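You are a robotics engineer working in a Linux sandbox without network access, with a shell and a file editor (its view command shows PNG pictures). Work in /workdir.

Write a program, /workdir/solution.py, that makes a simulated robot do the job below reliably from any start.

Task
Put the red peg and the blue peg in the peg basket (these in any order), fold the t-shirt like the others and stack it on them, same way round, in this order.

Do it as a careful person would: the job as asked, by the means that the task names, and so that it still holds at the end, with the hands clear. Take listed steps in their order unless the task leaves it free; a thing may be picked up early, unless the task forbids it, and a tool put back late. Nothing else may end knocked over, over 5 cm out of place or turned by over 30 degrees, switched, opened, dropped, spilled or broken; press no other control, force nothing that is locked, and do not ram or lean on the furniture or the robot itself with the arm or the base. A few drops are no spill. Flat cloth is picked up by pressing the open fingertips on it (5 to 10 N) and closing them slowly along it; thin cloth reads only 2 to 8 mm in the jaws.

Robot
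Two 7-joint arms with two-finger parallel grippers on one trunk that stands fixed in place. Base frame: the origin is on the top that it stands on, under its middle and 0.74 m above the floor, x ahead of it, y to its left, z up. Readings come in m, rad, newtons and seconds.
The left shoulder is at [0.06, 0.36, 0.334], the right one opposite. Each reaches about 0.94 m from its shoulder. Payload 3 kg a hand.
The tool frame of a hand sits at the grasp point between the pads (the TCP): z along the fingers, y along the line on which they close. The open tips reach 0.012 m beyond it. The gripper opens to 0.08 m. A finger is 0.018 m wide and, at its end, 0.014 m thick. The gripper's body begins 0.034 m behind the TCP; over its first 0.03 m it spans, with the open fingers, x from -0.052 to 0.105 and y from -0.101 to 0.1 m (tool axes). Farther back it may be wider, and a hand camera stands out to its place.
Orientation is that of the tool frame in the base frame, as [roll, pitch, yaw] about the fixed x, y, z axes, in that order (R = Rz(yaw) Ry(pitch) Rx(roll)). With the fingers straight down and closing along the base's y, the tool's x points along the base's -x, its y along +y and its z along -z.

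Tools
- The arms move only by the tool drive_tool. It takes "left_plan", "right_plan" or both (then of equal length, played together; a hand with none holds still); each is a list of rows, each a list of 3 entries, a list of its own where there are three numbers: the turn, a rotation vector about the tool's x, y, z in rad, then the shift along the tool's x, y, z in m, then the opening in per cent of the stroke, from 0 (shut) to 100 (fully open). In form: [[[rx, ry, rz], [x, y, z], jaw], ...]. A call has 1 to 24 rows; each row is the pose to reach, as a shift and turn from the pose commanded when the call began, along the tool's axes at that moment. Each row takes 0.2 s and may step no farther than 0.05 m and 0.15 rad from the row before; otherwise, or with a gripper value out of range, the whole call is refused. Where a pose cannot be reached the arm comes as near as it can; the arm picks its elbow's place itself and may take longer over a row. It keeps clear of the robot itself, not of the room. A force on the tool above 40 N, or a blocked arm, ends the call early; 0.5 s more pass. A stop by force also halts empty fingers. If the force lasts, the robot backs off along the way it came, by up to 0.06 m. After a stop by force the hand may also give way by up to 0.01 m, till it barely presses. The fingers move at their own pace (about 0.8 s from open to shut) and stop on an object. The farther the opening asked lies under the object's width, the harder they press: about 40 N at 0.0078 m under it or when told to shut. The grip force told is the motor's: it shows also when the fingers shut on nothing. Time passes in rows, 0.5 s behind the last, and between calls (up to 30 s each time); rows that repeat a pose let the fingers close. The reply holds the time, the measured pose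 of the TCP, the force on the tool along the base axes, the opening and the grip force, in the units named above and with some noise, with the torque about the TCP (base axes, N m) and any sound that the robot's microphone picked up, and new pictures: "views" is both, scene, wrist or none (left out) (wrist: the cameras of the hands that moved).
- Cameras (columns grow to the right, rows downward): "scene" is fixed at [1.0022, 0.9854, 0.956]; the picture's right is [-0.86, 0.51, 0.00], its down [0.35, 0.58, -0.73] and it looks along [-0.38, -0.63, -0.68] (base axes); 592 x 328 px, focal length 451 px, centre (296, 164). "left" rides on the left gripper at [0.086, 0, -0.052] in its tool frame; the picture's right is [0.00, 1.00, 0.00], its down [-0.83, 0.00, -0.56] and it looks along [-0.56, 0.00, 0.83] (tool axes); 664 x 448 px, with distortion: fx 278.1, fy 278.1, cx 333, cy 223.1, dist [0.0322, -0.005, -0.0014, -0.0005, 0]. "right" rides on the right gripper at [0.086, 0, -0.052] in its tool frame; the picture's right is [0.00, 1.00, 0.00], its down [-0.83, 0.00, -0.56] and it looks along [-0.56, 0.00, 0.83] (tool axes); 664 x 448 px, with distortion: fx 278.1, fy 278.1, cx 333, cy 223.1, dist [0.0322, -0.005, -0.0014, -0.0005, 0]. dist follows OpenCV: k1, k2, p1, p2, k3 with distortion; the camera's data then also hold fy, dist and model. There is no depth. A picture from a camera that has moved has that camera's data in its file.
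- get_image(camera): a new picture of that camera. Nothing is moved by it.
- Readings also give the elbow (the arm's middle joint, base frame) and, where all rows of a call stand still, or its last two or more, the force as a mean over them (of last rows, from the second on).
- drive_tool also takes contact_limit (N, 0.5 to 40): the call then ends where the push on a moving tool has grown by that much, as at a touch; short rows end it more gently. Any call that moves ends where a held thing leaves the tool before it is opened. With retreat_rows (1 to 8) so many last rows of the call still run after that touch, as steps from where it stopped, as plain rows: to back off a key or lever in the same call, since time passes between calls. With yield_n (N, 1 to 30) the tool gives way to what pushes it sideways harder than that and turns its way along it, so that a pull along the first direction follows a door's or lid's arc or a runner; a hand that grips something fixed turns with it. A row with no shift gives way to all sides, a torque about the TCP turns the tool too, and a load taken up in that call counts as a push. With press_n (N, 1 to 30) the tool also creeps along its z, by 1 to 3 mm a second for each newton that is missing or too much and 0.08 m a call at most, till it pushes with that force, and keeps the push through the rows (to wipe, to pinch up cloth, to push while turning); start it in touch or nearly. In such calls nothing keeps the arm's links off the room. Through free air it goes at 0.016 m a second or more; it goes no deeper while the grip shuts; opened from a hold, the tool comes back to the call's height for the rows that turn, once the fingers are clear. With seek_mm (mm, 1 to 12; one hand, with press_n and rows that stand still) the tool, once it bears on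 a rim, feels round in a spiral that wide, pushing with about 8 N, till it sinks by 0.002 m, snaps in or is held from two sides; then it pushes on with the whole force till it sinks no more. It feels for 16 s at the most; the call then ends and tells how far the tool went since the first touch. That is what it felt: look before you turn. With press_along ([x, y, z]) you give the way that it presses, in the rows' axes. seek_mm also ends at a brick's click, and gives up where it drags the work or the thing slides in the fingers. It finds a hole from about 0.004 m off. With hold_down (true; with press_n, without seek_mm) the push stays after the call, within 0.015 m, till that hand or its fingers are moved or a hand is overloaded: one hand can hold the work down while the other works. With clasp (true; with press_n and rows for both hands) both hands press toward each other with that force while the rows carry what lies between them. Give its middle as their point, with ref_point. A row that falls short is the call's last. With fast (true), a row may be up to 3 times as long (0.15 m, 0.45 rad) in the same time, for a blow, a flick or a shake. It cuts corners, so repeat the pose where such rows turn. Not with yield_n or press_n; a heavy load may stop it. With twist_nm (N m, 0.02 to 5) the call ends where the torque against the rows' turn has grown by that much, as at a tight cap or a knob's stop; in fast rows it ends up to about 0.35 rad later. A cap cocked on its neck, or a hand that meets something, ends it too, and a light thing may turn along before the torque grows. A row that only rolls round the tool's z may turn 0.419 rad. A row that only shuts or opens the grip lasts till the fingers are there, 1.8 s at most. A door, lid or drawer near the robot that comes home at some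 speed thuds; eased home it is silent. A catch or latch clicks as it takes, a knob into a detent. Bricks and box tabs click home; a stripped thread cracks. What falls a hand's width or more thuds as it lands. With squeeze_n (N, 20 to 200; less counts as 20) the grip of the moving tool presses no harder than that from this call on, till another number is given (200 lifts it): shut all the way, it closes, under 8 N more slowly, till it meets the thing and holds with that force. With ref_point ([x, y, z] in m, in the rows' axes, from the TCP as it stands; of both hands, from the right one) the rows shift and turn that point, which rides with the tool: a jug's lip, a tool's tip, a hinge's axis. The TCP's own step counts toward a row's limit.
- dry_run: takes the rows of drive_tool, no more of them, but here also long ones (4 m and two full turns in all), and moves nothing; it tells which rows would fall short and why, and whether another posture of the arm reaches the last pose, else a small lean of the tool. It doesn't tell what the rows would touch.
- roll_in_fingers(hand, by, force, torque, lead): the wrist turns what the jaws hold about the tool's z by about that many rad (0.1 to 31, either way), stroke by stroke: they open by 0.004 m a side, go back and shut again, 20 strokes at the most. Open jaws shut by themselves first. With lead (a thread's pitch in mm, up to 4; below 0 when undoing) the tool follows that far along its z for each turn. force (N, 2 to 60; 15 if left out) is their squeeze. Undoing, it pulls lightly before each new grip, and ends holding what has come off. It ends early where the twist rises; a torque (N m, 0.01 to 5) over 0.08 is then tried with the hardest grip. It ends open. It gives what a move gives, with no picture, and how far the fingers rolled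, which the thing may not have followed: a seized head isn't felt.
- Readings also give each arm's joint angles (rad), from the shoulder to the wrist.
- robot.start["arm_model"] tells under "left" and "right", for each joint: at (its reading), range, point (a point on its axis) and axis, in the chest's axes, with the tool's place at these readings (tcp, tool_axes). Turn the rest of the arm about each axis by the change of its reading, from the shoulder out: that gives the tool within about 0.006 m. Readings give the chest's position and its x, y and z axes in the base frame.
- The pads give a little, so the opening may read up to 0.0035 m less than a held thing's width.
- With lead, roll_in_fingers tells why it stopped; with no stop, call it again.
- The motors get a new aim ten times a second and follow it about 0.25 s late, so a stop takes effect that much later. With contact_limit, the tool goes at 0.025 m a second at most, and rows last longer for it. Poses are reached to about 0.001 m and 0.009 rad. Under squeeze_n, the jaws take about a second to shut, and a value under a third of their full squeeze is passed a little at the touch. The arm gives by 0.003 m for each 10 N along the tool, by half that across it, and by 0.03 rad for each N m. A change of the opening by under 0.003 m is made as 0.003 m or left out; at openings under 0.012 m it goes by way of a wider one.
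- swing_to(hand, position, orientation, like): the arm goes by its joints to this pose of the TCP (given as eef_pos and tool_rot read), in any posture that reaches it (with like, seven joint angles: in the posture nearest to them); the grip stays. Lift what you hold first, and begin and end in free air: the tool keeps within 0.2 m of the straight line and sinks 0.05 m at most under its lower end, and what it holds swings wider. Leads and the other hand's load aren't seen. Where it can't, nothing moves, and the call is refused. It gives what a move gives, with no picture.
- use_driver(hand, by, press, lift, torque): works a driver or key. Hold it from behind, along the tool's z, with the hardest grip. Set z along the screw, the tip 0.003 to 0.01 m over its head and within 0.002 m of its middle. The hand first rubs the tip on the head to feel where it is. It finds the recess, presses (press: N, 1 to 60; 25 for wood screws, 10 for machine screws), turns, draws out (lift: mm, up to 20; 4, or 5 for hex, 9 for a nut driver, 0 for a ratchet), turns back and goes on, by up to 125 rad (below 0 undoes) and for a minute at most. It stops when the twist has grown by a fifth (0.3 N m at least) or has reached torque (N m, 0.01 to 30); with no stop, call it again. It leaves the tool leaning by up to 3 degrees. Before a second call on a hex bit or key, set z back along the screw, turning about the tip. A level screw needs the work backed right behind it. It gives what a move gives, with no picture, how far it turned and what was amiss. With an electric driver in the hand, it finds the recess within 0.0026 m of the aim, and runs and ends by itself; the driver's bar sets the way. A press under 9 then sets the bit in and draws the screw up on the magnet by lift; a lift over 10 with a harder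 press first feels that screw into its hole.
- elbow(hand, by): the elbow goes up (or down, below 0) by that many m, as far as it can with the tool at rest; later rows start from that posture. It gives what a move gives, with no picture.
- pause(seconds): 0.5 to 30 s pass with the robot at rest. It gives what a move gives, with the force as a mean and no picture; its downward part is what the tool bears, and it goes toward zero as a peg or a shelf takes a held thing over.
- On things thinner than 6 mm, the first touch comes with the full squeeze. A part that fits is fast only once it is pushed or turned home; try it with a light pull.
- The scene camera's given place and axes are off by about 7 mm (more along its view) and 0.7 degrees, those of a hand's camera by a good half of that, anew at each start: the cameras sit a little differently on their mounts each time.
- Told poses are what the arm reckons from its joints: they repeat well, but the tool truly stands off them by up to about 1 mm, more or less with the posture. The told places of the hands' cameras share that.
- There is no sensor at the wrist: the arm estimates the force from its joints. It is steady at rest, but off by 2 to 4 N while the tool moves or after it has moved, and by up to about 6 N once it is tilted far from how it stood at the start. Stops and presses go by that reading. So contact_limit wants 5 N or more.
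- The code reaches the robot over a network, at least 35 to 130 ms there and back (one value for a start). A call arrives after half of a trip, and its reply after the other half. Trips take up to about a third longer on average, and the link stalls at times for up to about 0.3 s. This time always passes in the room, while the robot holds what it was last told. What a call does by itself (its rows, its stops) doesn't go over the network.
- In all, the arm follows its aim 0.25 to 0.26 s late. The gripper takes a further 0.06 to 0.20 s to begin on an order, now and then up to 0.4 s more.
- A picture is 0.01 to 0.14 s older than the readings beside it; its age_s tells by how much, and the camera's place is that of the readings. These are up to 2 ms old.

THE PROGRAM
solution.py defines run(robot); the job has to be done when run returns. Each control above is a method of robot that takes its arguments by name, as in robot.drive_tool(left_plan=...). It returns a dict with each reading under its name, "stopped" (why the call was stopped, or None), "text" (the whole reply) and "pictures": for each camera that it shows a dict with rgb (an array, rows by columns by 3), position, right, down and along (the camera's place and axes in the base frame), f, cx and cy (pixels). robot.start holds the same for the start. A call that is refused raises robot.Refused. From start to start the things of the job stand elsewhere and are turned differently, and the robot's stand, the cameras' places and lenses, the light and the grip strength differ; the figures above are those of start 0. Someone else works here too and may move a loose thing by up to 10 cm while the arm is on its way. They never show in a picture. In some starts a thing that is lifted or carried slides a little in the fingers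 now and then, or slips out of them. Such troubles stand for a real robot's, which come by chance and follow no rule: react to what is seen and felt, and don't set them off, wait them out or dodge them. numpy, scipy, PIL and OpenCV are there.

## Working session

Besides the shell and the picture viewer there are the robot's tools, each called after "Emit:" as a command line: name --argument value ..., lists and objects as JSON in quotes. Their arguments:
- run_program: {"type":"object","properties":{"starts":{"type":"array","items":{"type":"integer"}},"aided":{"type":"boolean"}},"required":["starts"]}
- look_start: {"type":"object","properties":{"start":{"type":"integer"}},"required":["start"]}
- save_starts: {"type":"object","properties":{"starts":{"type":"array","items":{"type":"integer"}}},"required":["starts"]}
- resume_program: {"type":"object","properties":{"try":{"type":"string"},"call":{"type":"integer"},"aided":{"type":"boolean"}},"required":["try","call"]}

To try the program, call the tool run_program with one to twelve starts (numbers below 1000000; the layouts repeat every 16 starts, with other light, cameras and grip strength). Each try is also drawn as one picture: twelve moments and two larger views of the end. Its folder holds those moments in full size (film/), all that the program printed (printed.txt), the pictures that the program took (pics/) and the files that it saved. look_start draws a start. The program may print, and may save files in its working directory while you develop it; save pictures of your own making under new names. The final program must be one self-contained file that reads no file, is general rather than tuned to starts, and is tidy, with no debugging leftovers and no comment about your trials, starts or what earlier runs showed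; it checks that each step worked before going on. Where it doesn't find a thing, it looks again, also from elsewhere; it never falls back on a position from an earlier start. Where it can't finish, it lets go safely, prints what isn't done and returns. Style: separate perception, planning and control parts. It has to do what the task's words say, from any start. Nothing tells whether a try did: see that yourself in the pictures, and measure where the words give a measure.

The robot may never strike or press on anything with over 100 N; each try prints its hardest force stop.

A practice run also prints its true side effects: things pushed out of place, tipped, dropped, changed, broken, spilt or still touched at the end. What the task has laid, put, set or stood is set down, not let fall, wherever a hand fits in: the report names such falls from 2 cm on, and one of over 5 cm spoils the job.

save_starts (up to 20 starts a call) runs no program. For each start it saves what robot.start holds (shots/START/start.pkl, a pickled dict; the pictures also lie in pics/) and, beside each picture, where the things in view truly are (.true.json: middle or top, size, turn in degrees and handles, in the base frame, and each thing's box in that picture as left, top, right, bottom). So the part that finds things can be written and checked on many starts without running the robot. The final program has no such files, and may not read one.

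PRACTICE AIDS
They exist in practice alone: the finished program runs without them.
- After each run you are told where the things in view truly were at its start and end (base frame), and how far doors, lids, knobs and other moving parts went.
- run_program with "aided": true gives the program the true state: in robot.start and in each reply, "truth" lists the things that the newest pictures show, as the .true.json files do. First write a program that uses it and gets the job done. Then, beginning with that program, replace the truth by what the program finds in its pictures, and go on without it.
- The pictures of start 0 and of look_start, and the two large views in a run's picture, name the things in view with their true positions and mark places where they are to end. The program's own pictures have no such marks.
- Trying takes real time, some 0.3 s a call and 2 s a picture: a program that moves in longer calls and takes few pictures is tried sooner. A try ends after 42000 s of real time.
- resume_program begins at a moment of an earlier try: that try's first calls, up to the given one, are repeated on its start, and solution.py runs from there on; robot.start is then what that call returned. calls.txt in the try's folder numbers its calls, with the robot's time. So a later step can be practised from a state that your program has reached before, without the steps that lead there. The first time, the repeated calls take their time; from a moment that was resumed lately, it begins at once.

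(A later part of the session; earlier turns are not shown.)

```bash
cd /workdir && cat src/a_geometry.py src/b_perception.py
```

```text
"""Put two pegs in their basket, fold a t-shirt and stack it on the folded ones.

Everything is reckoned in the table frame: u runs along the table's front edge from the pile to
the peg tray, v from that edge toward the robot, z up from the table top.
"""
import contextlib
import itertools
from dataclasses import dataclass, field, replace

import cv2
import numpy as np
from scipy import ndimage, optimize, signal, stats
from scipy.spatial.transform import Rotation

# ======================================================================================
# Geometry and sizes (m, rad)
# ======================================================================================

BASE_TO_TABLE = Rotation.from_euler("z", -np.pi / 4).as_matrix()
HANDS = ("left", "right")
SHOULDER = {"left": BASE_TO_TABLE @ [0.06, 0.36, 0.334], "right": BASE_TO_TABLE @ [0.06, -0.36, 0.334]}
FRONT_EDGE = -0.46
OPEN = 0.08

HEM_WIDTH, SHIRT_LENGTH = 0.345, 0.465
FOLDED_WIDTH, FOLDED_LENGTH = 0.19, 0.228
PILE_TOP = 0.051
BOARD_WIDTH, BOARD_LENGTH = 0.25, 0.3
PRINT_FROM_COLLAR = 0.18
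BASKET_RADIUS, BASKET_RIM, BASKET_FLOOR = 0.057, 0.056, 0.015
PEG_MIDDLE = 0.019


def vec(*values):
    return np.array(values, float)


def at(place, z):
    return vec(place[0], place[1], z)


def norm(vector):
    return float(np.linalg.norm(vector))


def unit(vector):
    return np.asarray(vector, float) / (norm(vector) + 1e-12)


def heading(vector):
    return float(np.arctan2(vector[1], vector[0]))


def direction(angle):
    return vec(np.cos(angle), np.sin(angle))


def perp(vector):
    return vec(-vector[1], vector[0])


def wrap(angle):
    return (angle + np.pi) % (2 * np.pi) - np.pi


@dataclass
class Frame:
    """Level axes of a garment: a runs toward the collar, b to the right of that."""
    origin: np.ndarray
    angle: float

    @property
    def along(self):
        return direction(self.angle)

    @property
    def across(self):
        return -perp(self.along)

    def place(self, a, b):
        return self.origin + np.multiply.outer(a, self.along) + np.multiply.outer(b, self.across)

    def local(self, places):
        return (places - self.origin) @ self.along, (places - self.origin) @ self.across

    def encloses(self, places, length, width):
        a, b = self.local(places)
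        return (np.abs(a) < length / 2) & (np.abs(b) < width / 2)

    def corners(self, length, width):
        return self.place(vec(-1, -1, 1, 1) * length / 2, vec(-1, 1, 1, -1) * width / 2)


# ======================================================================================
# Perception
# ======================================================================================

class TopView:
    """A camera picture resampled onto a level plane at a given height."""

    def __init__(self, picture, height, box=(-0.2, 1.06, -0.56, 0.22), cell=0.002):
        self.picture, self.height, self.cell = picture, height, cell
        self.corner = vec(box[0], box[2])
        self.places = np.dstack(np.meshgrid(np.arange(box[0], box[1], cell), np.arange(box[2], box[3], cell)))
        self.eye = BASE_TO_TABLE @ picture["position"]
        rgb, self.seen = self._resample(self.places)
        self.red, self.green, self.blue = np.log(cv2.GaussianBlur(rgb, (0, 0), 0.8) + 4).transpose(2, 0, 1)
        wood_yellow, wood_red = self._wood_colour()
        self.yellowness = self.green - self.blue - wood_yellow
        self.redness = self.red - self.green - wood_red

    def _resample(self, places):
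        pic = self.picture
        rays = np.dstack([places, np.full(places.shape[:2], self.height)]) - self.eye
        x, y, z = (rays @ (BASE_TO_TABLE @ pic[axis]) for axis in ("right", "down", "along"))
        x, y = x / np.maximum(z, 1e-3), y / np.maximum(z, 1e-3)
        k1, k2, p1, p2, k3 = pic["dist"] if pic.get("dist") is not None else np.zeros(5)
        r2 = np.minimum(x * x + y * y, 4.0)
        gain = 1 + r2 * (k1 + r2 * (k2 + r2 * k3))
        col = pic["cx"] + pic["f"] * (x * gain + 2 * p1 * x * y + p2 * (r2 + 2 * x * x))
        row = pic["cy"] + pic.get("fy", pic["f"]) * (y * gain + p1 * (r2 + 2 * y * y) + 2 * p2 * x * y)
        rows, cols = pic["rgb"].shape[:2]
        seen = (z > 0.01) & (col > 1) & (col < cols - 2) & (row > 1) & (row < rows - 2)
        col, row = (np.where(seen, c, -9).astype(np.float32) for c in (col, row))
        return cv2.remap(pic["rgb"].astype(np.float32), col, row, cv2.INTER_LINEAR), seen

    def _wood_colour(self):
        """Colour ratios of the bare table in this picture, which carry the camera's colour cast."""
        table = np.dstack(np.meshgrid(np.arange(0.05, 1.0, 0.01), np.arange(FRONT_EDGE + 0.02, 0.12, 0.01)))
        rgb, seen = self._resample(table)
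        red, green, blue = np.log(rgb[seen] + 4).T
        warm = (green - blue > 0.15) & (red - green > 0.08)
        if warm.sum() < 20:
            return 0.4, 0.25
        wood = warm & (green - blue < np.percentile((green - blue)[warm], 15) + 0.2)
        return np.median((green - blue)[wood]), np.median((red - green)[wood])

    def cells(self, places):
        return np.round((np.asarray(places) - self.corner) / self.cell).astype(np.int32)

    def sample(self, mask, places):
        col, row = np.moveaxis(self.cells(places), -1, 0)
        inside = (col >= 0) & (col < mask.shape[1]) & (row >= 0) & (row < mask.shape[0])
        return mask[np.where(inside, row, 0), np.where(inside, col, 0)] & inside

    def silhouette(self, footprint, top):
        """The cells that an upright body with this footprint covers in the picture."""
        layers = [self.eye[:2] + (footprint - self.eye[:2]) * (self.eye[2] - self.height) / (self.eye[2] - z)
                  for z in (0.0, top)]
        mask = np.zeros(self.seen.shape, np.uint8)
        return cv2.fillConvexPoly(mask, cv2.convexHull(self.cells(np.vstack(layers))), 1) > 0

    def blobs(self, mask, least_area):
        labels, count = ndimage.label(mask)
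        areas = np.bincount(labels.ravel(), minlength=count + 1)[1:] * self.cell ** 2
        return [labels == i + 1 for i in np.argsort(-areas) if areas[i] >= least_area]

    def disc(self, radius):
        return cv2.getStructuringElement(cv2.MORPH_ELLIPSE, (2 * int(round(radius / self.cell)) + 1,) * 2)

    def opened(self, mask, radius):
        return cv2.morphologyEx(mask.astype(np.uint8), cv2.MORPH_OPEN, self.disc(radius)) > 0

    def closed(self, mask, radius):
        return cv2.morphologyEx(mask.astype(np.uint8), cv2.MORPH_CLOSE, self.disc(radius)) > 0

    def cloth(self):
        return self.opened(self.seen & (self.yellowness > 0.46) & (self.redness < 0.3), 0.004)


@dataclass
class Peg:
    place: np.ndarray
    axis: float


def peg_patches(picture, colour, least_area):
    view = TopView(picture, PEG_MIDDLE, box=(0.3, 1.06, -0.52, 0.2), cell=0.0012)
    if colour == "red":
        mask = (view.redness > 0.42) & (view.yellowness < 0.25)
    else:
        mask = (view.redness < -0.4) & (view.yellowness < -0.55)
    return [view.places[blob] for blob in view.blobs(view.closed(mask & view.seen, 0.005), least_area)]


def peg_lies_in(picture, colour, basket):
    patches = peg_patches(picture, colour, 1e-4)
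    return bool(patches) and norm(patches[0].mean(0) - basket) < BASKET_RADIUS - 0.015


def find_peg(picture, colour):
    for places in peg_patches(picture, colour, 2.5e-4):
        axis = np.linalg.eigh(np.cov(places.T))[1][:, 1]
        frame = Frame(places.mean(0), heading(axis))
        a, b = frame.local(places)
        if 0.045 < np.ptp(a) < 0.1 and np.ptp(b) < 0.045:
            return Peg(frame.place((a.min() + a.max()) / 2, 0.0), frame.angle)
    return None


def find_basket(picture, least_score=0.5):
    """The centre of the basket's rim: the place round which edges form a circle of its size."""
    view = TopView(picture, BASKET_RIM, box=(0.5, 1.06, -0.5, 0.14), cell=0.0015)
    edges = 0
    for channel in (view.green, view.yellowness):
        smooth = cv2.GaussianBlur(channel.astype(np.float32), (0, 0), 1.0)
        slope = np.gradient(smooth, axis=1) + 1j * np.gradient(smooth, axis=0)
        edges = edges + slope ** 2
    edges = edges / (np.abs(edges) + 0.012 ** 2) * ndimage.binary_erosion(view.seen, iterations=5)
    steps = np.arange(-45, 46) * view.cell
    offsets = steps[None, :] + 1j * steps[:, None]
    ring = np.exp(-0.5 * ((np.abs(offsets) - (BASKET_RADIUS - 0.004)) / 0.003) ** 2)
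    score = signal.fftconvolve(edges, ring * np.exp(-2j * np.angle(offsets)) / ring.sum(), mode="same").real
    best = np.unravel_index(np.argmax(score), score.shape)
    if score[best] < least_score:
        return None
    weights = np.maximum(score - 0.8 * score[best], 0) * (np.linalg.norm(view.places - view.places[best], axis=2) < 0.01)
    return np.tensordot(weights, view.places, 2) / weights.sum()


def camera_axes(picture):
    return np.column_stack([picture[axis] for axis in ("right", "down", "along")])


def remounted(picture, mount):
    """The picture with its camera shifted by mount[:3] and turned by mount[3:], in the camera's axes."""
    axes = camera_axes(picture)
    right, down, along = (axes @ Rotation.from_rotvec(mount[3:]).as_matrix()).T
    return dict(picture, position=picture["position"] + axes @ mount[:3], right=right, down=down, along=along)


def fit_mount(sightings):
    """How a camera sits on its mount, from lists of (picture, point seen), one list for each landmark."""
    def moved(picture, point, mount):
        true = remounted(picture, mount)
        ray = camera_axes(true) @ camera_axes(picture).T @ (BASE_TO_TABLE.T @ point - picture["position"])
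        return (true["position"] + ray * (point[2] - true["position"][2]) / ray[2])[:2]

    def errors(scaled):
        mount = scaled * spread
        places = [np.array([moved(*sighting, mount) for sighting in landmark]) for landmark in sightings if landmark]
        scatter = np.concatenate([(group - np.median(group, axis=0)).ravel() for group in places] + [[]]) / 0.001
        return np.concatenate([scaled, np.sign(scatter) * np.sqrt(9 * np.log1p(scatter ** 2 / 9))])

    spread = np.repeat([0.003, 0.006], 3)
    return optimize.least_squares(errors, np.zeros(6)).x * spread


class Outline:
    """A piece of cloth as it lies, seen from above."""

    def __init__(self, view, piece):
        self.view = view
        self.mask = ndimage.binary_fill_holes(piece)
        cloth = piece & view.cloth()
        self.places = view.places[self.mask]
        self.area = len(self.places) * view.cell ** 2
        self.centre = self.places.mean(0)
        contour = max(cv2.findContours(self.mask.astype(np.uint8), cv2.RETR_EXTERNAL, cv2.CHAIN_APPROX_NONE)[0], key=len)
        self.border = ndimage.gaussian_filter1d(view.corner + contour[:, 0] * view.cell, 1.5, axis=0, mode="wrap")
        dark = self.mask & (view.yellowness < 0.25) & (view.green < np.median(view.green[cloth]) - 0.45)
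        prints = view.blobs(view.opened(dark, 0.006), 0.0012)
        self.print_place = view.places[prints[0]].mean(0) if prints else None

    def covers(self, places):
        return self.view.sample(self.mask, places)

    def near(self, place, radius):
        return self.places[np.linalg.norm(self.places - place, axis=1) < radius]

    def thickest_place(self):
        depth = ndimage.distance_transform_edt(self.mask)
        return self.view.places[np.unravel_index(np.argmax(depth), depth.shape)]

    def farthest(self, way):
        return self.border[np.argmax(self.border @ way)]

    def tip_pairs(self):
        """Pairs of the outline's outermost corners, those that lie farthest apart first."""
        hull = cv2.convexHull(self.border.astype(np.float32))
        tips = cv2.approxPolyDP(hull, 0.008, True)[:, 0].astype(float)
        return sorted(itertools.combinations(tips, 2), key=lambda pair: -norm(pair[0] - pair[1]))

    def length(self):
        return norm(np.subtract(*self.tip_pairs()[0]))

    def inward(self, place, radius=0.035):
        """The way into the cloth from a point on its border."""
        return unit(self.near(place, radius).mean(0) - place)

    def sides(self, frame, a_from, a_to):
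        """Where the cloth ends on the left and on the right (b), typically, within a band of a."""
        a, b = frame.local(self.places)
        rows = [b[np.abs(a - level) < 0.002] for level in np.arange(a_from, a_to, 0.005)]
        rows = [(row.min(), row.max()) for row in rows if len(row)]
        return np.median(rows, axis=0) if rows else np.zeros(2)

    def extent(self, frame, b_from, b_to):
        """Where the cloth begins and ends (a), typically, within a band of b."""
        return self.sides(Frame(frame.origin, frame.angle + np.pi / 2), -b_to, -b_from)

    def box(self, collar_way):
        """The smallest rectangle round the cloth, its a axis toward collar_way: frame, length, width."""
        centre, _, degrees = cv2.minAreaRect(self.border.astype(np.float32))
        angle = max(np.radians(degrees + 90 * np.arange(4)), key=lambda x: direction(x) @ collar_way)
        frame = Frame(vec(*centre), wrap(angle))
        a, b = frame.local(self.border)
        return frame, np.ptp(a), np.ptp(b)


def end_of(cloth, collar_way):
    """The frame in the middle of a folded shirt's edge that is farthest from the collar, and that edge's width."""
    frame = cloth.box(collar_way)[0]
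    levels, bands = np.arange(0.03, 0.19, 0.01), np.arange(-0.05, 0.051, 0.01)
    for _ in range(3):
        edge = cloth.extent(frame, -0.05, 0.05)[0]
        sides = np.array([cloth.sides(frame, edge + a - 0.004, edge + a + 0.004) for a in levels])
        ends = [cloth.extent(frame, b - 0.004, b + 0.004)[0] for b in bands]
        veer = stats.theilslopes(sides.mean(1), levels).slope - stats.theilslopes(ends, bands).slope
        frame = Frame(frame.place(edge, np.median(sides[:5].mean(1))), frame.angle - veer / 2)
    return frame, float(np.median(np.ptp(sides[:5], axis=1)))


def find_pile(picture):
    """The frame of the folded shirts: their middle, with a toward the collars."""
    view = TopView(picture, PILE_TOP - 0.004, box=(-0.25, 0.45, -0.54, 0.04))
    for blob in view.blobs(view.closed(view.cloth(), 0.006), 0.025):
        pile = Outline(view, blob)
        if pile.print_place is not None:
            frame, length, width = pile.box(pile.centre - pile.print_place)
            if abs(length - FOLDED_LENGTH) < 0.035 and abs(width - FOLDED_WIDTH - 0.015) < 0.035:
                return Frame(frame.place(0.0, frame.local(pile.print_place)[1]), frame.angle)
    return None


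def find_shirt(picture, pile, basket, height=0.004):
    """The loose shirt: the yellow cloth that is neither the pile nor the basket."""
    view = TopView(picture, height)
    rim = basket + (BASKET_RADIUS + 0.01) * direction(np.linspace(0, 2 * np.pi, 24)).T
    others = view.silhouette(rim, BASKET_RIM)
    others |= view.silhouette(pile.corners(FOLDED_LENGTH + 0.04, FOLDED_WIDTH + 0.045), PILE_TOP)
    cloth = view.opened(view.cloth() & ~others, 0.004)
    pieces = view.blobs(view.closed(cloth, 0.012), 0.008)
    return Outline(view, pieces[0]) if pieces else None


def find_hem(shirt):
    """The frame of the hem, if the outline has a straight edge of its length with square corners."""
    a, b = np.meshgrid(np.arange(-0.042, 0.15, 0.006), np.arange(-0.219, 0.22, 0.006))
    model = (a > 0) & (np.abs(b) < HEM_WIDTH / 2)
    soft = cv2.GaussianBlur(shirt.mask.astype(np.float32), (0, 0), 2)

    def misfit(guess):
        col, row = np.moveaxis((Frame(guess[:2], guess[2]).place(a, b) - shirt.view.corner) / shirt.view.cell, -1, 0)
        seen = cv2.remap(soft, col.astype(np.float32), row.astype(np.float32), cv2.INTER_LINEAR)
        return np.abs(seen - model).sum() / model.sum()

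    corners = cv2.approxPolyDP(shirt.border.astype(np.float32), 0.012, True)[:, 0].astype(float)
    guesses = [vec(*(p + q) / 2, heading(perp(q - p))) for p in corners for q in corners if 0.25 < norm(q - p) < 0.4]
    fits = [optimize.minimize(misfit, guess, method="Nelder-Mead",
                              options=dict(initial_simplex=guess + np.vstack([np.zeros(3), np.diag([0.01, 0.01, 0.06])]),
                                           xatol=5e-4, fatol=1e-3))
            for guess in sorted(guesses, key=misfit)[:3]]
    best = min(fits, key=lambda fit: fit.fun, default=None)
    log('misfit', best and round(best.fun, 3), 'area', round(shirt.area, 3), 'length', round(shirt.length(), 3), shirt.print_place)  #DEV
    if best is None or shirt.area < 0.085 or best.fun > 0.125:
        return None
    return Frame(best.x[:2], wrap(best.x[2]))


def faces_up(shirt, hem):
    """Whether the chest print shows where the hem says it would."""
    if shirt.print_place is None:
        return False
    a, b = hem.local(shirt.print_place)
    return 0.2 < a < 0.3 and abs(b) < 0.06


def unevenness(shirt, hem):
    """By how much the body of the shirt falls short, at worst, of lying fully open."""
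    widths = [np.ptp(shirt.sides(hem, a, a + 0.05)) for a in (0.02, 0.1, 0.18)]
    bands = ((-0.13, -0.09, 0.432), (-0.07, -0.04, 0.455), (0.04, 0.07, 0.455), (0.09, 0.13, 0.432))
    sleeves = np.abs(shirt.sides(hem, 0.31, 0.36))
    return max(HEM_WIDTH - 0.005 - min(widths), (0.205 - sleeves.min()) / 2,
               *(top - shirt.extent(hem, b0, b1)[1] for b0, b1, top in bands))


def flap_corners(shirt, held):
    """The corner that hung lowest between two held points, and the held end that is farther from it."""
    ends = [shirt.farthest(way) for way in (unit(held[0] - held[1]), unit(held[1] - held[0]))]
    tip = shirt.farthest(vec(0, -1))
    return tip, max(ends, key=lambda end: norm(end - tip))


def side_edges(shirt, hem, side):
    """How far the far (+1) or near (-1) edge is from the middle at the hem, at the waist and at the sleeves."""
    return np.array([side * shirt.sides(hem, *band)[(side + 1) // 2] for band in ((0.02, 0.07), (0.17, 0.25), (0.31, 0.38))])


def side_point(shirt, hem, side, part):
    """The point of the far (+1) or near (-1) edge at the cuff, or just above the hem's corner."""
    a, b = hem.local(shirt.border)
    if part == "cuff":
        return shirt.border[np.argmax(np.where((a > 0.26) & (a < 0.4), side * b - 0.4 * np.abs(a - 0.325), -1))]
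    corner = a[np.argmax(side * b - 1.5 * a)]
    return hem.place(corner + 0.022, shirt.sides(hem, corner + 0.01, corner + 0.033)[(side + 1) // 2])


def misfolding(bundle, collar_way):
    """By how much a folded shirt's outline differs from the size of the others."""
    frame, width = end_of(bundle, collar_way)
    a, b = frame.local(bundle.border)
    log('size', round(np.ptp(a), 3), round(np.ptp(b), 3), round(width, 3), round(frame.angle - heading(collar_way), 2))  #DEV
    return max(abs(np.ptp(a) - FOLDED_LENGTH), np.ptp(b) - FOLDED_WIDTH, FOLDED_WIDTH - width)


def misplacement(picture, pile):
    """By how much the top shirt is off the pile's middle or reaches over its edges; None if no pile shows."""
    view = TopView(picture, PILE_TOP + 0.009, box=(-0.25, 0.45, -0.54, 0.04))
    blobs = view.blobs(view.closed(view.cloth(), 0.006), 0.025)
    if not blobs:
        return None
    stack = Outline(view, blobs[0])
    if stack.print_place is None:
        return np.inf
    a, b = pile.local(stack.border)
    offset = vec(*pile.local(stack.print_place)) - vec(FOLDED_LENGTH / 2 - PRINT_FROM_COLLAR, 0)
    log('stacked', offset.round(3), np.round([-a.min() - FOLDED_LENGTH / 2, a.max() - FOLDED_LENGTH / 2, -b.min() - FOLDED_WIDTH / 2, b.max() - FOLDED_WIDTH / 2], 3))  #DEV
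    return max(np.abs(a).max() - FOLDED_LENGTH / 2, np.abs(b).max() - FOLDED_WIDTH / 2, *np.abs(offset))
```

```bash
cd /workdir && cat src/c_planning.py
```

```text
# ======================================================================================
# Planning
# ======================================================================================

TWIST_MIDDLE = {"left": -np.pi / 4, "right": np.pi / 4}
TWIST_RANGE = 2.6
HAND_BODY = np.array([(x, y, -0.036) for x in (-0.035, 0.0, 0.035) for y in np.linspace(-0.101, 0.101, 9)]
                     + [(x, y, -0.034) for x in (-0.052, 0.07, 0.105) for y in (-0.03, 0.03)])
FINGER_BACK = np.array([(x, y, z) for x in (-0.01, 0.01) for y, z in ((0.014, 0.012), (0.03, -0.008), (0.048, -0.024))])


@dataclass
class Pose:
    """A hand: its TCP, the way its camera looks (yaw), the way its fingers lean, and its opening."""
    point: np.ndarray
    yaw: float
    lean: np.ndarray = field(default_factory=lambda: np.zeros(2))
    jaw: float = OPEN

    @property
    def place(self):
        return self.point[:2]

    @property
    def wrist(self):
        return self.point - 0.21 * self.axes()[:, 2]

    def axes(self):
        c, s = direction(self.yaw)
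        tilt = Rotation.from_rotvec([self.lean[1], -self.lean[0], 0]).as_matrix()
        return tilt @ np.array([[-c, -s, 0], [-s, c, 0], [0, 0, -1.0]])

    def toward(self, goal, part):
        return Pose(self.point + (goal.point - self.point) * part, self.yaw + (goal.yaw - self.yaw) * part,
                    self.lean + (goal.lean - self.lean) * part, goal.jaw)

    def gap_to(self, other):
        return norm(other.point - self.point) + 0.1 * abs(other.yaw - self.yaw)

    def but(self, **changes):
        return replace(self, **changes)

    def at_height(self, z):
        return self.but(point=at(self.point, z))

    def above(self, z):
        return self.at_height(max(z, self.point[2]))

    def shifted(self, way, dz=0.0):
        return self.but(point=self.point + at(way, dz))


def hand_underside(jaw):
    """Points of the hand that may meet something first, in the tool's axes."""
    finger = FINGER_BACK + [0, jaw / 2, 0]
    return np.vstack([HAND_BODY, finger, finger * [1, -1, 1]])


def within_workspace(hand, place):
    """Whether the arm works at this place with its elbow up and clear of the mast at the origin."""
    shoulder = SHOULDER[hand][:2]
    way, radius = unit(place - shoulder), norm(place - shoulder)
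    nearest = shoulder + np.clip(-shoulder @ way, 0, radius) * way
    return radius > 0.31 and norm(nearest) > 0.125


def azimuth(hand, place):
    return heading(place[:2] - SHOULDER[hand][:2])


def easy_yaw(hand, place):
    """The yaw that puts the wrist's last joint in the middle of its range."""
    return azimuth(hand, place) + TWIST_MIDDLE[hand]


def unwrapped(hand, place, yaw):
    return easy_yaw(hand, place) + wrap(yaw - easy_yaw(hand, place))


def stretch(hand, pose):
    """The distance from shoulder to wrist that a pose asks for."""
    fingers = pose.axes()[:, 2]
    offset = pose.wrist - SHOULDER[hand]
    depth = offset @ fingers
    return float(np.hypot(norm(offset - depth * fingers) - 0.088, depth))


def leaned(pose, way, leans, suits):
    """The pose with the first of these further leans that suits, or else with the last."""
    poses = [pose.but(lean=pose.lean + lean * way) for lean in leans]
    return next(filter(suits, poses), poses[-1])


def within_reach(hand, pose, limit=0.7):
    """The pose, leaning outward no more than the arm's length asks."""
    return leaned(pose, direction(azimuth(hand, pose.place)), np.arange(0, 1.3, 0.02), lambda p: stretch(hand, p) <= limit)


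def reaching(hand, point, yaw):
    """A shut hand in the air, as near to upright and to this yaw as the arm allows."""
    middle = easy_yaw(hand, point)
    pose = within_reach(hand, Pose(point, float(np.clip(yaw, middle - TWIST_RANGE, middle + TWIST_RANGE)), jaw=0.0), 0.68)
    return leaned(pose, -direction(azimuth(hand, point)), LEANS, lambda p: norm((p.wrist - SHOULDER[hand])[:2]) > 0.405)


def roomy(hand, pose):
    """The pose, moved to a distance from the shoulder at which the arm rises without twisting."""
    radius = norm(pose.place - SHOULDER[hand][:2])
    return pose.shifted((np.clip(radius, 0.53, 0.75) - radius) * direction(azimuth(hand, pose.place)))


def mast_gap(pose):
    return np.linalg.norm((pose.point + HAND_BODY @ pose.axes().T)[:, :2], axis=1).min()


def viewpoint(place, height, yaw=-np.pi / 2):
    """The pose in which the hand's camera looks straight down on a place."""
    pose = Pose(np.zeros(3), yaw, -0.597 * direction(yaw))
    return pose.but(point=at(place, height) - pose.axes() @ [0.086, 0, -0.052])


SURVEY = viewpoint(vec(0.46, -0.27), 0.55)
RIGHT_REST = Pose(vec(0.03, -0.66, 0.3), -np.pi / 4)
HOMES = {"left": (SURVEY, [0.5, 0.4, 0.0, 1.1, 0.0, 2.2, 0.0]),
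         "right": (RIGHT_REST, [0.0, -0.3, 0.0, 2.5, 0.0, 1.0, 0.0])}
PILE_VIEWS = [viewpoint(vec(0.14, -0.25), 0.45), viewpoint(vec(0.2, -0.3), 0.55), viewpoint(vec(0.08, -0.3), 0.4)]
TRAY_VIEWS = [viewpoint(vec(0.76, -0.26), 0.33), viewpoint(vec(0.7, -0.3), 0.48), viewpoint(vec(0.7, -0.05), 0.45)]
TURNED_VIEWS = [viewpoint(vec(0.66, -0.2), 0.52, 0.6), viewpoint(vec(0.76, -0.22), 0.26, 0.7)]
SHIRT_VIEWS = [viewpoint(vec(0.5, -0.12), 0.6), viewpoint(vec(0.3, -0.3), 0.58)]
LONG_LAY = [vec(0.38, -0.34, 0.58), vec(0.7, 0.035, 0.06), vec(0.73, 0.07, 0.035)]
SHORT_LAY = [vec(0.4, -0.31, 0.46), vec(0.6, -0.085, 0.07), vec(0.63, -0.05, 0.035)]
HEM_LINE = -0.445
NEAR_SIDE = {"left": "cuff", "right": "corner"}
FOLD_LINE = {"cuff": 0.09, "corner": 0.077}
RISE = 0.7
ASKEW, FACE_UP = -0.95, 0.45
SPLAY, ASIDE = (0.25, 0.25), (0.3, -0.35)
FOLD_END = -0.112
LEANS = np.arange(0, 0.66, 0.05)


@dataclass
class Room:
    """What stands on the table and is to be kept clear of."""
    pile: Frame
    basket: np.ndarray

    @property
    def middle(self):
        """The u at which the shirt is spread, between the pile and the basket."""
        pile_end = self.pile.corners(FOLDED_LENGTH, FOLDED_WIDTH)[:, 0].max()
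        return float(np.clip(pile_end + 0.243, 0.45, 0.47))

    def clearance(self, pose):
        """How far the hand stays above the pile, the basket and the robot's own feet."""
        points = pose.point + hand_underside(pose.jaw) @ pose.axes().T
        places = points[:, :2]
        tops = np.where(self.pile.encloses(places, FOLDED_LENGTH + 0.036, FOLDED_WIDTH + 0.04), PILE_TOP, -1.0)
        tops[np.linalg.norm(places - self.basket, axis=1) < BASKET_RADIUS + 0.012] = BASKET_RIM
        tops[np.linalg.norm(places, axis=1) < 0.075] = 1.0
        tops[np.linalg.norm(places - SHOULDER["left"][:2], axis=1) < 0.13] = 1.0
        return float((points[:, 2] - tops).min())

    def on_board(self, pose):
        tips = pose.place + np.outer([-1, 1], perp(direction(pose.yaw))) * (pose.jaw / 2 + 0.014)
        return self.pile.encloses(tips, BOARD_LENGTH + 0.02, BOARD_WIDTH + 0.02).any()

    def pinch_pose(self, hand, place, closing, jaw, yaw_near=None, freedom=np.pi / 2):
        """A pose with both fingertips on the table, closing as nearly along `closing` as reach and room allow.

        Near the shoulder the fingers lean inward, because a straight wrist is a singular one.
        """
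        if not within_workspace(hand, place):
            return None
        easy = easy_yaw(hand, place)
        yaw_near = easy if yaw_near is None else yaw_near
        radius, outward = norm(place - SHOULDER[hand][:2]), azimuth(hand, place)
        options = []
        for turn, side in itertools.product(np.linspace(-freedom, freedom, 9), (-np.pi / 2, np.pi / 2)):
            yaw = unwrapped(hand, place, heading(closing) + side + turn)
            if abs(yaw - easy) < (TWIST_RANGE if radius > 0.4 else 1.7):
                cost = 2 * abs(turn) + 0.3 * abs(yaw - yaw_near) + 1.5 * self.on_board(Pose(at(place, 0), yaw, jaw=jaw))
                ease = np.clip(1.7 * (0.475 - radius), 0, 0.25) * np.cos(yaw - outward)
                options += [(cost + 2 * abs(tilt + ease) + 4 * abs(roll), yaw, tilt, roll)
                            for tilt in np.linspace(-0.6, 0.6, 25) for roll in (0.0, -0.06, 0.06, -0.12, 0.12)]
        for _, yaw, tilt, roll in sorted(options):
            pose = Pose(at(place, 0.0125 * np.cos(tilt) + 0.007 * abs(np.sin(tilt)) + 0.01 * abs(roll)), yaw,
                        tilt * direction(yaw) + roll * perp(direction(yaw)), jaw)
            if stretch(hand, pose) < 0.705 and self.clearance(pose) > 0.003:
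                return pose
        return None

    def peg_grip(self, peg):
        """The left hand across a peg, leaning outward only as far as its reach asks."""
        def option(turn):
            yaw = unwrapped("left", peg.place, peg.axis + turn)
            return leaned(Pose(at(peg.place, 0.025), yaw, -0.1 * direction(yaw), 0.04), direction(azimuth("left", peg.place)),
                          np.arange(0, 0.5, 0.02), lambda pose: stretch("left", pose) < 0.695)

        def cost(pose):
            twist = abs(pose.yaw - easy_yaw("left", peg.place))
            camera_low = max(pose.lean @ direction(pose.yaw), 0)
            return twist + 20 * (twist > TWIST_RANGE) + 10 * camera_low + 5 * (self.clearance(pose) < 0)

        return min(map(option, (0, np.pi)), key=cost)

    def tip_grip(self, hand, shirt, tip, bite, turn=0.0):
        """A pinch at a corner of the outline, for a hand that is to turn by `turn` afterwards."""
        inward = shirt.inward(tip)
        place = np.maximum(tip + bite * inward, vec(-1, FRONT_EDGE + 0.012))
        return self.pinch_pose(hand, place, perp(inward), 0.055, easy_yaw(hand, place) - turn / 2)

    def tip_grips(self, shirt, tips, bite):
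        return share_out(tips, lambda hand, tip, turn: self.tip_grip(hand, shirt, tip, bite, turn))

    def corner_grip(self, hand, place, closing, turn):
        return self.pinch_pose(hand, place, closing, 0.045, azimuth(hand, place) + 0.3 - turn / 2, 0.8)

    def hem_grips(self, shirt, hem):
        sides = shirt.sides(hem, 0.015, 0.04) + vec(0.014, -0.014)
        corners = [hem.place(shirt.extent(hem, b - 0.008, b + 0.008)[0] + 0.008, b) for b in sides]
        return share_out(corners, lambda hand, place, turn: self.corner_grip(hand, place, hem.along, turn))


def share_out(places, grip_at):
    """Grips of the two hands at two places, shared so that the arms get there; None if they cannot."""
    for left, right in sorted(itertools.permutations(places), key=lambda pair: (pair[1] - pair[0]) @ vec(1, 0.6)):
        angle = heading(left - right)
        if -1.05 < angle < 2.0:
            grips = {"left": grip_at("left", left, -angle), "right": grip_at("right", right, -angle)}
            if all(grips.values()):
                return grips
    return None


def line_of(grips):
    """Middle, heading (from the right hand to the left) and length of the line between two grips."""
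    across = grips["left"].place - grips["right"].place
    return grips["right"].place + across / 2, heading(across), norm(across)


def carry_line(grips, stations):
    """Paths on which two hands keep their distance through stations of (u, v, z, heading)."""
    middle, start, span = line_of(grips)
    stations = np.array([(*middle, 0.06, start), *stations], float)
    steps = [stations[0]]
    for here, there in zip(stations, stations[1:]):
        count = int(abs(there[3] - here[3]) / 0.4) + 1
        steps += [here + (there - here) * (k + 1) / count for k in range(count)]
    return {hand: [reaching(hand, at(step[:2] + sign * span / 2 * direction(step[3]), step[2]),
                            grips[hand].yaw + step[3] - start) for step in steps]
            for hand, sign in zip(HANDS, (1, -1))}


def side_grip(room, shirt, hem, side, hand, part):
    """A pinch at the cuff or at the hem's corner: across the side edge if there is room, else along it."""
    out, edge = side * hem.across, side_point(shirt, hem, side, part)
    grips = (room.pinch_pose(hand, edge - depth * out, closing, 0.028, freedom=0.5)
             for depth, closing in ((0.004, out), (0.01, hem.along), (0.025, hem.along), (0.04, hem.along)))
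    grip = next((grip for grip in grips if grip and norm(grip.lean) < 0.3), None)
    log('side', side, hand, part, np.round(hem.local(edge), 3), grip and (round(grip.yaw, 2), grip.lean.round(2)))  #DEV
    return grip


def side_travel(grip, hem, side, part):
    """How far a pinched side edge is laid over, so that the fold comes to lie at the pile's width."""
    out = side * hem.across
    a, b = hem.local(grip.place)
    bite = grip.jaw / 2 * abs(perp(direction(grip.yaw)) @ out) + 0.009 * abs(direction(grip.yaw) @ out)
    if part == "cuff":
        return hem.place(a - 0.02 * (side < 0), side * (2 * FOLD_LINE["cuff"] + bite + 0.015) + 0.003 - b) - grip.place
    return hem.place(0.024, side * (2 * FOLD_LINE["corner"] + bite + 0.015 - (HEM_WIDTH / 2 - 0.004))) - grip.place


def half_fold(strip, hem):
    """Grips at both corners of the strip's hem, and how far they are laid over to end under the collar."""
    middle = strip.sides(hem, 0.03, 0.07).mean()
    right, left = (hem.place(strip.extent(hem, b - 0.008, b + 0.008)[0] + 0.005, b) for b in middle + vec(-0.052, 0.052))
    grips = pinch_pair(right, left, hem.along, 0.08, (0.35, 0.35))
    sideways = (strip.sides(hem, 0.33, 0.41).mean() - middle) / 2
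    goal = strip.extent(hem, -0.06, 0.06)[1] - 0.014
    return grips, {hand: (goal - hem.local(grip.place)[0]) * hem.along + sideways * hem.across for hand, grip in grips.items()}


def seam_grips(room, shirt, hem):
    """Grips on the near side seam, at the hem's corner and under the arm."""
    armpit = hem.place(0.245, shirt.sides(hem, 0.2, 0.23)[0] + 0.008)
    return {"left": room.pinch_pose("left", armpit, hem.along, 0.04, -np.pi, 0.3),
            "right": side_grip(room, shirt, hem, -1, "right", "corner")}


def page_turn(room, grips):
    """Paths on which the near side seam is lifted and laid down on the far side, like a book's page."""
    (_, v), angle, _ = line_of(grips)
    return carry_line(grips, [(room.middle + du, v + dv, z, angle) for du, dv, z in (
        (-0.09, 0, 0.16), (-0.03, -0.02, 0.46), (-0.15, 0, 0.46), (-0.16, 0, 0.36), (0.11, 0, 0.08), (0.15, 0, 0.035))])


def fold_arc(grip, travel, rise, end_height, count):
    """The path on which a pinched edge is laid over by `travel`."""
    angles = np.linspace(0, np.pi, count + 1)[1:]
    heights = grip.point[2] + (end_height - grip.point[2]) * angles / np.pi + rise * norm(travel) / 2 * np.sin(angles)
    return [grip.but(point=at(grip.place + travel * (1 - np.cos(angle)) / 2, z), jaw=0.0)
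            for angle, z in zip(angles, heights)]


def pair_at(middle, angle, span, z, splay=(0.0, 0.0), lean=(0.0, 0.0), jaw=0.0):
    """Both hands, their cameras outward, at the ends of a line that heads from the right one to the left."""
    way = direction(angle)
    return {"left": Pose(at(middle + span / 2 * way, z), angle - np.pi, vec(*lean) - splay[0] * way, jaw),
            "right": Pose(at(middle - span / 2 * way, z), angle, vec(*lean) + splay[1] * way, jaw)}


def paths_through(pairs):
    return {hand: [pair[hand] for pair in pairs] for hand in HANDS}


def fold_ends(frame, width, least=0.066, shift=0.0):
    """The places to pinch at both ends of a bundle's fold, by rising b."""
    reach = np.clip(width / 2 - 0.014, least, 0.08)
    return frame.place(0.005, vec(-reach + shift, reach + shift / 3))


def pinch_pair(right, left, along, roll, splay=(0.0, 0.0)):
    """Grips at the edge of a thick layer, rolled so that the outer fingers reach the table."""
    pair = pair_at((left + right) / 2, heading(left - right), norm(left - right), 0.0115 + 0.027 * roll, splay, roll * along, 0.04)
    return {hand: pair[hand].shifted((0, 0), 0.006 * abs(tilt)) for hand, tilt in zip(HANDS, splay)}


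def grip_shift(pile):
    """How far inward the right hand holds the bundle, where the pile is very near its shoulder."""
    nearest = norm(pile.place(-0.06, -0.078) - SHOULDER["right"][:2])
    return float(np.clip(0.185 - nearest, 0, 0.012))


def over_pile(pile, a, b, z, span, back):
    """Both hands abreast over the pile; they lean back toward the collars, and aside to give the right arm room."""
    pair = pair_at(pile.place(a, b), pile.angle - np.pi / 2, span, z, (5 * max(0.165 - span, 0), 0), back * pile.along)
    right = leaned(pair["right"], -pile.across, np.arange(0.14, 0.79, 0.02), lambda pose: stretch("right", pose) > 0.228)
    return {"left": pair["left"].but(lean=pair["left"].lean + right.lean - pair["right"].lean), "right": right}


def wrists_apart(pile, pair):
    """The left hand leans away from its shoulder and from the right hand, lest its elbow swing round."""
    left, right = pair["left"], pair["right"]
    left = left.but(lean=0.5 * left.lean @ pile.across * pile.across)
    left = leaned(left, pile.along, LEANS, lambda pose: stretch("left", pose) > 0.4)
    left = left.shifted(0.04 * (right.lean - left.lean) @ pile.along * pile.along)
    return dict(pair, left=leaned(left, -pile.across, LEANS, lambda pose: norm(pose.wrist - right.wrist) > 0.22))


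def laying_path(pile, span):
    """Let the hanging bundle down just behind the pile and draw it on; the right arm clears mast and shoulder."""
    shift = grip_shift(pile)

    def path(rear, back):
        stations = [(rear, 2 * shift, 0.33), *np.linspace((rear, 2 * shift, 0.27), (FOLD_END, 1.2 * shift, 0.073), 6)]
        return [over_pile(pile, *station, span, back) for station in stations]

    def cost(choice):
        rights = [pair["right"] for pair in path(*choice)]
        cramped = 4 * max(0.055 - min(map(mast_gap, rights)), 0) + max(0.228 - min(stretch("right", pose) for pose in rights), 0)
        return 20 * cramped - 15 * choice[0] + abs(choice[1] - 0.45) + lean_aside(pile, rights)

    best = min(itertools.product((0.135, 0.125, 0.115), np.arange(0.2, 0.61, 0.1)), key=cost)
    log('lay', np.round(best, 3), round(min(stretch("right", pair["right"]) for pair in path(*best)), 3), [round(float(lean_aside(pile, [pair["right"]])), 2) for pair in path(*best)])  #DEV
    pairs = [over_pile(pile, 0.08, shift + 0.07, 0.34, span, 0.3 * best[1])] + path(*best)
    return [wrists_apart(pile, pair) for pair in pairs[:-2]] + pairs[-2:]


def lean_aside(pile, poses):
    return max(-pose.lean @ pile.across for pose in poses)


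def way_across(grips):
    """The way on which the hands pass each other to grips where the left one is on the right."""
    middle, angle, span = line_of(grips)
    return [pair_at(middle, 1.0, 0.3, 0.2, SPLAY, jaw=0.04), pair_at(middle, angle - 0.25, span + 0.06, 0.1, SPLAY, jaw=0.04)]


def way_face_up(grips, along):
    """The legs of the way on which two hands lift the bundle by its fold, turn it and lay it on its other side."""
    middle, angle, span = line_of(grips)
    start, onward = vec(0.385, -0.13), direction(FACE_UP - np.pi / 2)
    lift = [pair_at(place, turn, span, z, SPLAY) for place, turn, z in (
        (middle + 0.02 * along, angle - 0.1, 0.08), (middle + 0.06 * along, 1.7, 0.2), (vec(0.44, -0.23), 1.3, 0.32),
        (start, FACE_UP, 0.31), (start, FACE_UP, 0.26))]
    lay = [pair_at(start + way * onward, FACE_UP, span, z, SPLAY) for way, z in ((0.03, 0.222), (0.11, 0.185), (0.2, 0.11), (0.275, 0.028))]
    return [lift, lay]


def way_to_pile(pile, grips, along):
    """The legs of the way on which two hands lift the bundle by its fold and lay it on the pile."""
    middle, angle, span = line_of(grips)
    lift = [pair_at(place, angle, span, z, splay) for place, z, splay in (
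        (middle + 0.02 * along, 0.08, (0.35, -0.1)), (middle + 0.08 * along, 0.22, (0.35, 0.0)), (vec(0.38, -0.28), 0.33, (0.35, 0.0)))]
    lay = laying_path(pile, span)
    return [lift, lay[:2], lay[2:3], lay[3:5], lay[5:]]
```

```bash
cd /workdir && cat src/d_control.py dev/log.py; cat dev/zs.py; cat dev/lg.sh
```

```text
# ======================================================================================
# Control
# ======================================================================================

class Setback(Exception):
    """A step did not work out; the things have to be looked at anew."""


class Crowded(Setback):
    """A move ended early because one arm had to make way for the other."""


class Arms:
    """The robot's two hands, driven in the table frame."""

    def __init__(self, robot):
        self.robot = robot
        self.readings = dict(robot.start)
        self.jaw = {hand: 0.0 if self.readings[hand + "_finger_force"] > 5 else min(OPEN, self.opening(hand))
                    for hand in HANDS}
        self.mount = np.zeros(6)

    def call(self, control, **arguments):
        try:
            reply = getattr(self.robot, control)(**arguments)
        except self.robot.Refused as refusal:
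            raise Setback(f"{control} was refused: {refusal}")
        self.readings.update(reply)
        return reply

    def opening(self, hand):
        return self.readings[hand + "_opening"]

    def push(self, hand):
        """The upward force on the hand."""
        return self.readings[hand + "_ft_force"][2]

    def holds(self, hand):
        return self.jaw[hand] == 0 and 0.0006 < self.opening(hand) < 0.035

    def pose(self, hand):
        point = BASE_TO_TABLE @ self.readings[hand + "_eef_pos"]
        axes = BASE_TO_TABLE @ Rotation.from_euler("xyz", self.readings[hand + "_tool_rot"]).as_matrix()
        lean = unit(axes[:2, 2]) * np.arccos(np.clip(-axes[2, 2], -1, 1))
        upright_x = Rotation.from_rotvec([-lean[1], lean[0], 0]).apply(axes[:, 0])
        return Pose(point, unwrapped(hand, point, heading(-upright_x)), lean, self.jaw[hand])

    def play(self, rows, **options):
        """Drive the hands through equally long lists of poses, one pose a row."""
        total = len(next(iter(rows.values())))
        size = int(np.ceil(total / np.ceil(total / 24)))
        for first in range(0, total, size):
            plans = {}
            for hand, poses in rows.items():
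                origin = poses[first - 1] if first else self.pose(hand)
                back = origin.axes().T
                plans[hand + "_plan"] = [[Rotation.from_matrix(back @ pose.axes()).as_rotvec().tolist(),
                                          (back @ (pose.point - origin.point)).tolist(),
                                          float(np.clip(100 * pose.jaw / OPEN, 0, 100))]
                                         for pose in poses[first:first + size]]
                self.jaw[hand] = poses[first:first + size][-1].jaw
            reply = self.call("drive_tool", **plans, **options)
            short = max(norm(self.pose(hand).point - poses[first:first + size][-1].point) for hand, poses in rows.items())
            if reply["stopped"] or short > 0.025:
                crowded = "other arm" in (reply["stopped"] or reply["text"])
                raise (Crowded if crowded else Setback)(reply["stopped"] or "a hand fell short of its goal")

    def move(self, paths, step=0.046, tries=3, **options):
        """Drive the hands together in straight lines through their lists of poses."""
        here = {hand: self.pose(hand) for hand in paths}
        rows = {hand: [] for hand in paths}
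        for leg in range(max(map(len, paths.values()))):
            there = {hand: path[min(leg, len(path) - 1)] for hand, path in paths.items()}
            count = int(np.ceil(max(max(norm(there[hand].point - here[hand].point) / step,
                                        np.hypot(there[hand].yaw - here[hand].yaw,
                                                 norm(there[hand].lean - here[hand].lean)) / 0.13)
                                    for hand in paths) + 1e-6))
            for hand in paths:
                rows[hand] += [here[hand].toward(there[hand], (k + 1) / count) for k in range(count)]
            here = there
        try:
            self.play(rows, **options)
        except Crowded:
            if tries == 1:
                raise
            gaps = sum(np.array([self.pose(hand).gap_to(pose) for pose in poses]) for hand, poses in rows.items())
            self.move({hand: poses[np.argmin(gaps):] for hand, poses in rows.items()}, step, tries - 1, **options)

    def grip(self, hands, jaw, **options):
        self.play({hand: [self.pose(hand).but(jaw=jaw)] for hand in hands}, **options)

    def pinch(self, grips, hover=0.14):
        """Press the open fingertips on the cloth and close them; fails if a hand comes up empty."""
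        if not grips or not all(grips.values()):
            raise Setback("the cloth is out of reach")
        self.move({hand: [self.pose(hand).above(hover), grip.at_height(hover), grip.shifted((0, 0), 0.03)]
                   for hand, grip in grips.items()})
        unloaded = {hand: self.push(hand) for hand in grips}
        for margin in (0.012, 0.007, 0.003, 0.0):
            sinking = {hand: [grip.shifted((0, 0), margin)] for hand, grip in grips.items()
                       if self.push(hand) - unloaded[hand] < 6}
            if sinking:
                self.move(sinking, step=0.007)
        for _ in range(2):
            try:
                self.grip(grips, 0.0)
                break
            except Setback:
                continue
        self.check_hold(grips)

    def sweep_off(self, ways):
        """Open the fingers a little and move them on, so that the edge they held falls forward."""
        self.grip(ways, 0.018)
        self.move({hand: [self.pose(hand).shifted(way, 0.002)] for hand, way in ways.items()}, step=0.015)

    def check_hold(self, hands):
        for hand in hands:
            if not self.holds(hand):
                raise Setback(f"the {hand} hand holds nothing")

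    def carry(self, paths, **options):
        self.move(paths, **options)
        self.check_hold(paths)

    def twist(self, hand):
        """How far the arm has turned its elbow or its wrist out of the upright plane."""
        joints = self.readings[hand + "_joint angles"]
        return max(abs(joints[2]), abs(joints[4]))

    def raise_elbow(self, hand):
        if self.twist(hand) > 0.6:
            with contextlib.suppress(Setback):
                self.call("elbow", hand=hand, by=0.2)

    def go_home(self, twist=0.38):
        """Both hands rise and go to their resting poses, the right one first, and the elbows go up."""
        left, right = self.pose("left").above(0.14), self.pose("right").above(0.14)
        onward = [roomy("left", left), SURVEY] if self.twist("left") < 0.7 else [left.above(0.2)]
        try:
            self.move({"left": [left] + onward, "right": [right, RIGHT_REST]})
        except Setback:
            for hand in ("right", "left", "right"):
                with contextlib.suppress(Setback):
                    self.move({hand: [roomy(hand, self.pose(hand).above(0.2)), HOMES[hand][0]]})
        for hand in HANDS:
            if self.twist(hand) > twist or norm(self.pose(hand).point - HOMES[hand][0].point) > 0.03:
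                self.swing_home(hand)

    def swing_home(self, hand):
        pose, upright = HOMES[hand]
        self.call("swing_to", hand=hand, position=(BASE_TO_TABLE.T @ pose.point).tolist(), like=upright,
                  orientation=Rotation.from_matrix(BASE_TO_TABLE.T @ pose.axes()).as_euler("xyz").tolist())
        if self.jaw[hand] != pose.jaw:
            self.grip([hand], pose.jaw)

    def touch_down(self, hand, pose):
        """Go slowly to a pose; tells whether the hand got there without meeting anything."""
        try:
            self.move({hand: [pose]}, step=0.01, contact_limit=10)
        except Setback:
            return False
        return True

    def picture(self):
        """A new picture of the left hand's camera."""
        return remounted(self.call("get_image", camera="left")["pictures"]["left"], self.mount)

    def look_from(self, pose):
        with contextlib.suppress(Crowded):
            self.move({"left": [self.pose("left").above(0.16), pose]}, tries=1)
        return self.picture()




# ---- dev logging
_call = Arms.call
_count = [0]
def _logged(self, control, **arguments):
    reply = _call(self, control, **arguments); _count[0] += 1
    with open('log.txt', 'a') as f:
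        f.write(f"{_count[0]} {control} t={self.readings['time_s']:.1f} " + ' '.join(
            f"{h[0]}:{np.round(self.pose(h).point, 3).tolist()} y{self.pose(h).yaw:.2f} o{self.opening(h) * 1e3:.1f} F{np.round(self.readings[h + '_ft_force']).astype(int).tolist()} q{np.round(self.readings[h + '_joint angles'], 1).tolist()}" for h in HANDS).replace(', ', ',')
            + (f" STOP {reply['stopped']}" if reply.get('stopped') else '')
            + ''.join(' | ' + l[:200] for l in reply['text'].split('\n') if 'short' in l or 'sound' in l.lower() or 'heard' in l) + '\n')
    return reply
Arms.call = _logged
def log(*a):
    with open('log.txt', 'a') as f: f.write(f'# {_count[0]} ' + ' '.join(str(x) for x in a) + '\n')
def tee(arms, tag=''):
    if 'truth' not in arms.robot.start: return
    r = arms.robot.get_image(camera='scene')
    t = [t for t in r.get('truth', []) if 'shirt' in t['name'] and 'own_corners' in t]
    if not t: print(tag, 'unseen'); return
    t = t[0]
    l, rr = arms.pose('left').point, arms.pose('right').point
    mid = (l + rr) / 2; x = unit((l - rr)[:2]); y = perp(x)
    f = lambda p: (lambda q: [round(float(v), 3) for v in (q[:2] @ x, q[:2] @ y, q[2] + mid[2])])(BASE_TO_TABLE @ p - mid)
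    print(tag, 'z', round(mid[2], 3), 'hem', f(t['own_corners'][0]), f(t['own_corners'][1]), 'neck', f(t['neck']))
exec(open('/workdir/dev/lib.py').read())
out=[]
for r in sys.argv[1:]:
  m,room=runroom(r); L=open(glob.glob('/workdir/runs/%s*'%r)[0]+'/log.txt').read()
  last=None; items=[]
  for n,tag in re.findall(r'# (\d+) (edges|bundle|askew|face up|stacked)',L):
    if tag=='edges': last=n; continue
    if tag=='bundle' and last: items.append((last,'strip'))
    items.append((n,tag))
  for n,tag in items:
    try: p=remounted(runpic(r,int(n)),m)
    except ValueError: continue
    if tag=='stacked':
        o=room.pile.origin; c=Canvas(p,box=(o[0]-0.16,o[0]+0.16,o[1]-0.16,o[1]+0.16),res=0.001,z=0.066); c.line(room.pile.corners(0.228,0.19),closed=True)
    elif tag=='strip':
        o=find_shirt(p,room.pile,room.basket).centre; c=Canvas(p,box=(o[0]-0.16,o[0]+0.16,o[1]-0.256,o[1]+0.256),res=0.0016,z=0.004)
    else:
        sh=find_shirt(p,room.pile,room.basket); o=sh.centre; c=Canvas(p,box=(o[0]-0.16,o[0]+0.16,o[1]-0.16,o[1]+0.16),res=0.001,z=0.012)
    c.text(f'{r[:3]+r[9:]}@{n}'); out.append(c.im)
sheet(out,int(os.environ.get('COLS',5)),'/workdir/view/a.png')
#!/bin/sh
# lg.sh RUN from to : compact log
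f=$(ls -d /workdir/runs/$1*|head -1)/log.txt
awk -v a=${2:-0} -v b=${3:-99999} '{n=($1=="#")?$2:$1; if(n>=a&&n<=b)print}' $f | sed -e 's/drive_tool/D/; s/get_image.*/img/; s/ hand out of reach, approached as far as the arm can//; s/np.float64//g; s/array//g; s/; the commanded pose.*//' | cut -c1-${4:-300}
```

Emit:
resume_program --try "041_start10" --call 7

```text
start 10: the program ran to its end; ended at 128 s after 38 calls; force stops 0; side effects: none; picture: runs/044_start10/film.png
truly, at the start (base frame, m): red peg middle [0.763, 0.289, 0.018], turned 29.0 degrees; peg basket top [0.708, 0.425, 0.015], turned -146.0 degrees; blue peg middle [0.813, 0.323, 0.018], turned 38.0 degrees; yellow t-shirt middle [0.446, 0.119, 0.035], its own corners (two of the hem, then the upper outer ends) [[0.5, 0.059, 0.002], [0.434, 0.1, 0.001], [0.504, 0.201, 0.001], [0.438, 0.025, 0.003]], the middle of its top edge [0.419, 0.221, 0.002], 17% lying open; peg basket middle [0.708, 0.425, 0.033], turned -146.0 degrees
truly, at the end (base frame, m): red peg middle [0.763, 0.289, 0.018], turned 29.0 degrees; peg basket top [0.708, 0.425, 0.015], turned -146.0 degrees; blue peg middle [0.813, 0.323, 0.018], turned 38.0 degrees; yellow t-shirt middle [0.521, 0.681, 0.034], its own corners (two of the hem, then the upper outer ends) [[0.563, 0.746, 0.002], [0.538, 0.69, 0.031], [0.459, 0.706, 0.001], [0.588, 0.682, 0.005]], the middle of its top edge [0.432, 0.657, 0.002], 15% lying open
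pinch 0.6,0.3,0.3,2.7,-0.2,0.4,0.2/0.4,0.4,0.1,2.4,-0.1,0.3,-1.8
 before 0.3,0.1,-0.0,1.5,0.0,1.5,-2.1/0.5,-0.1,0.3,1.8,0.0,1.5,-0.0
 after 0.3,0.1,-0.0,1.5,0.0,1.5,-2.1/0.5,-0.1,0.3,1.8,0.0,1.5,-0.0 time_s: 35.1 left_eef_pos: [0.6221, 0.1998, 0.5012] left_tool_rot: [3.14, -0.004, 0.78] left_ft_forc
 end 0.4,1.0,-0.1,1.4,0.1,0.8,-2.0/0.3,0.6,0.1,2.2,-0.2,0.4,-0.2
pinch 0.8,0.3,-0.3,2.7,0.2,0.3,-0.3/0.4,0.9,0.2,1.5,-0.3,0.8,-1.8
 before 0.8,0.2,-0.6,1.5,0.1,1.5,-2.2/0.3,-0.2,0.4,1.8,0.1,1.5,-0.1
 after 0.8,0.2,-0.6,1.5,0.1,1.5,-2.2/0.3,-0.2,0.4,1.8,0.1,1.5,-0.1 time_s: 61.6 left_eef_pos: [0.6391, 0.2094, 0.5002] left_tool_rot: [-3.141, 0.002, 0.785] left_ft_fo
 end 0.7,1.0,-0.4,1.3,0.5,0.9,-2.2/0.2,0.6,0.2,2.2,-0.3,0.4,-0.1
pinch 0.3,0.8,0.0,1.7,-0.1,0.6,0.2/0.6,0.8,0.5,1.8,-0.5,0.7,1.5
 before -0.4,-0.3,0.4,1.9,0.1,1.5,0.8/0.4,-0.1,0.6,1.8,0.1,1.5,0.2
 after -0.4,-0.3,0.4,1.9,0.1,1.5,0.8/0.4,-0.1,0.6,1.8,0.1,1.5,0.2 time_s: 89.3 left_eef_pos: [0.5316, 0.3335, 0.4994] left_tool_rot: [-3.14, -0.003, -2.358] left_ft_f
 end 0.1,1.0,0.3,1.3,-0.3,0.8,1.3/0.1,0.6,0.3,2.3,-0.4,0.4,0.0
off 0.9,0.6,0.3,1.9,-0.4,0.6,0.7/-0.4,-0.3,0.2,2.5,0.1,1.0,-0.2 [ 0.01562706 -0.33382511  0.0645    ] 0.0
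```

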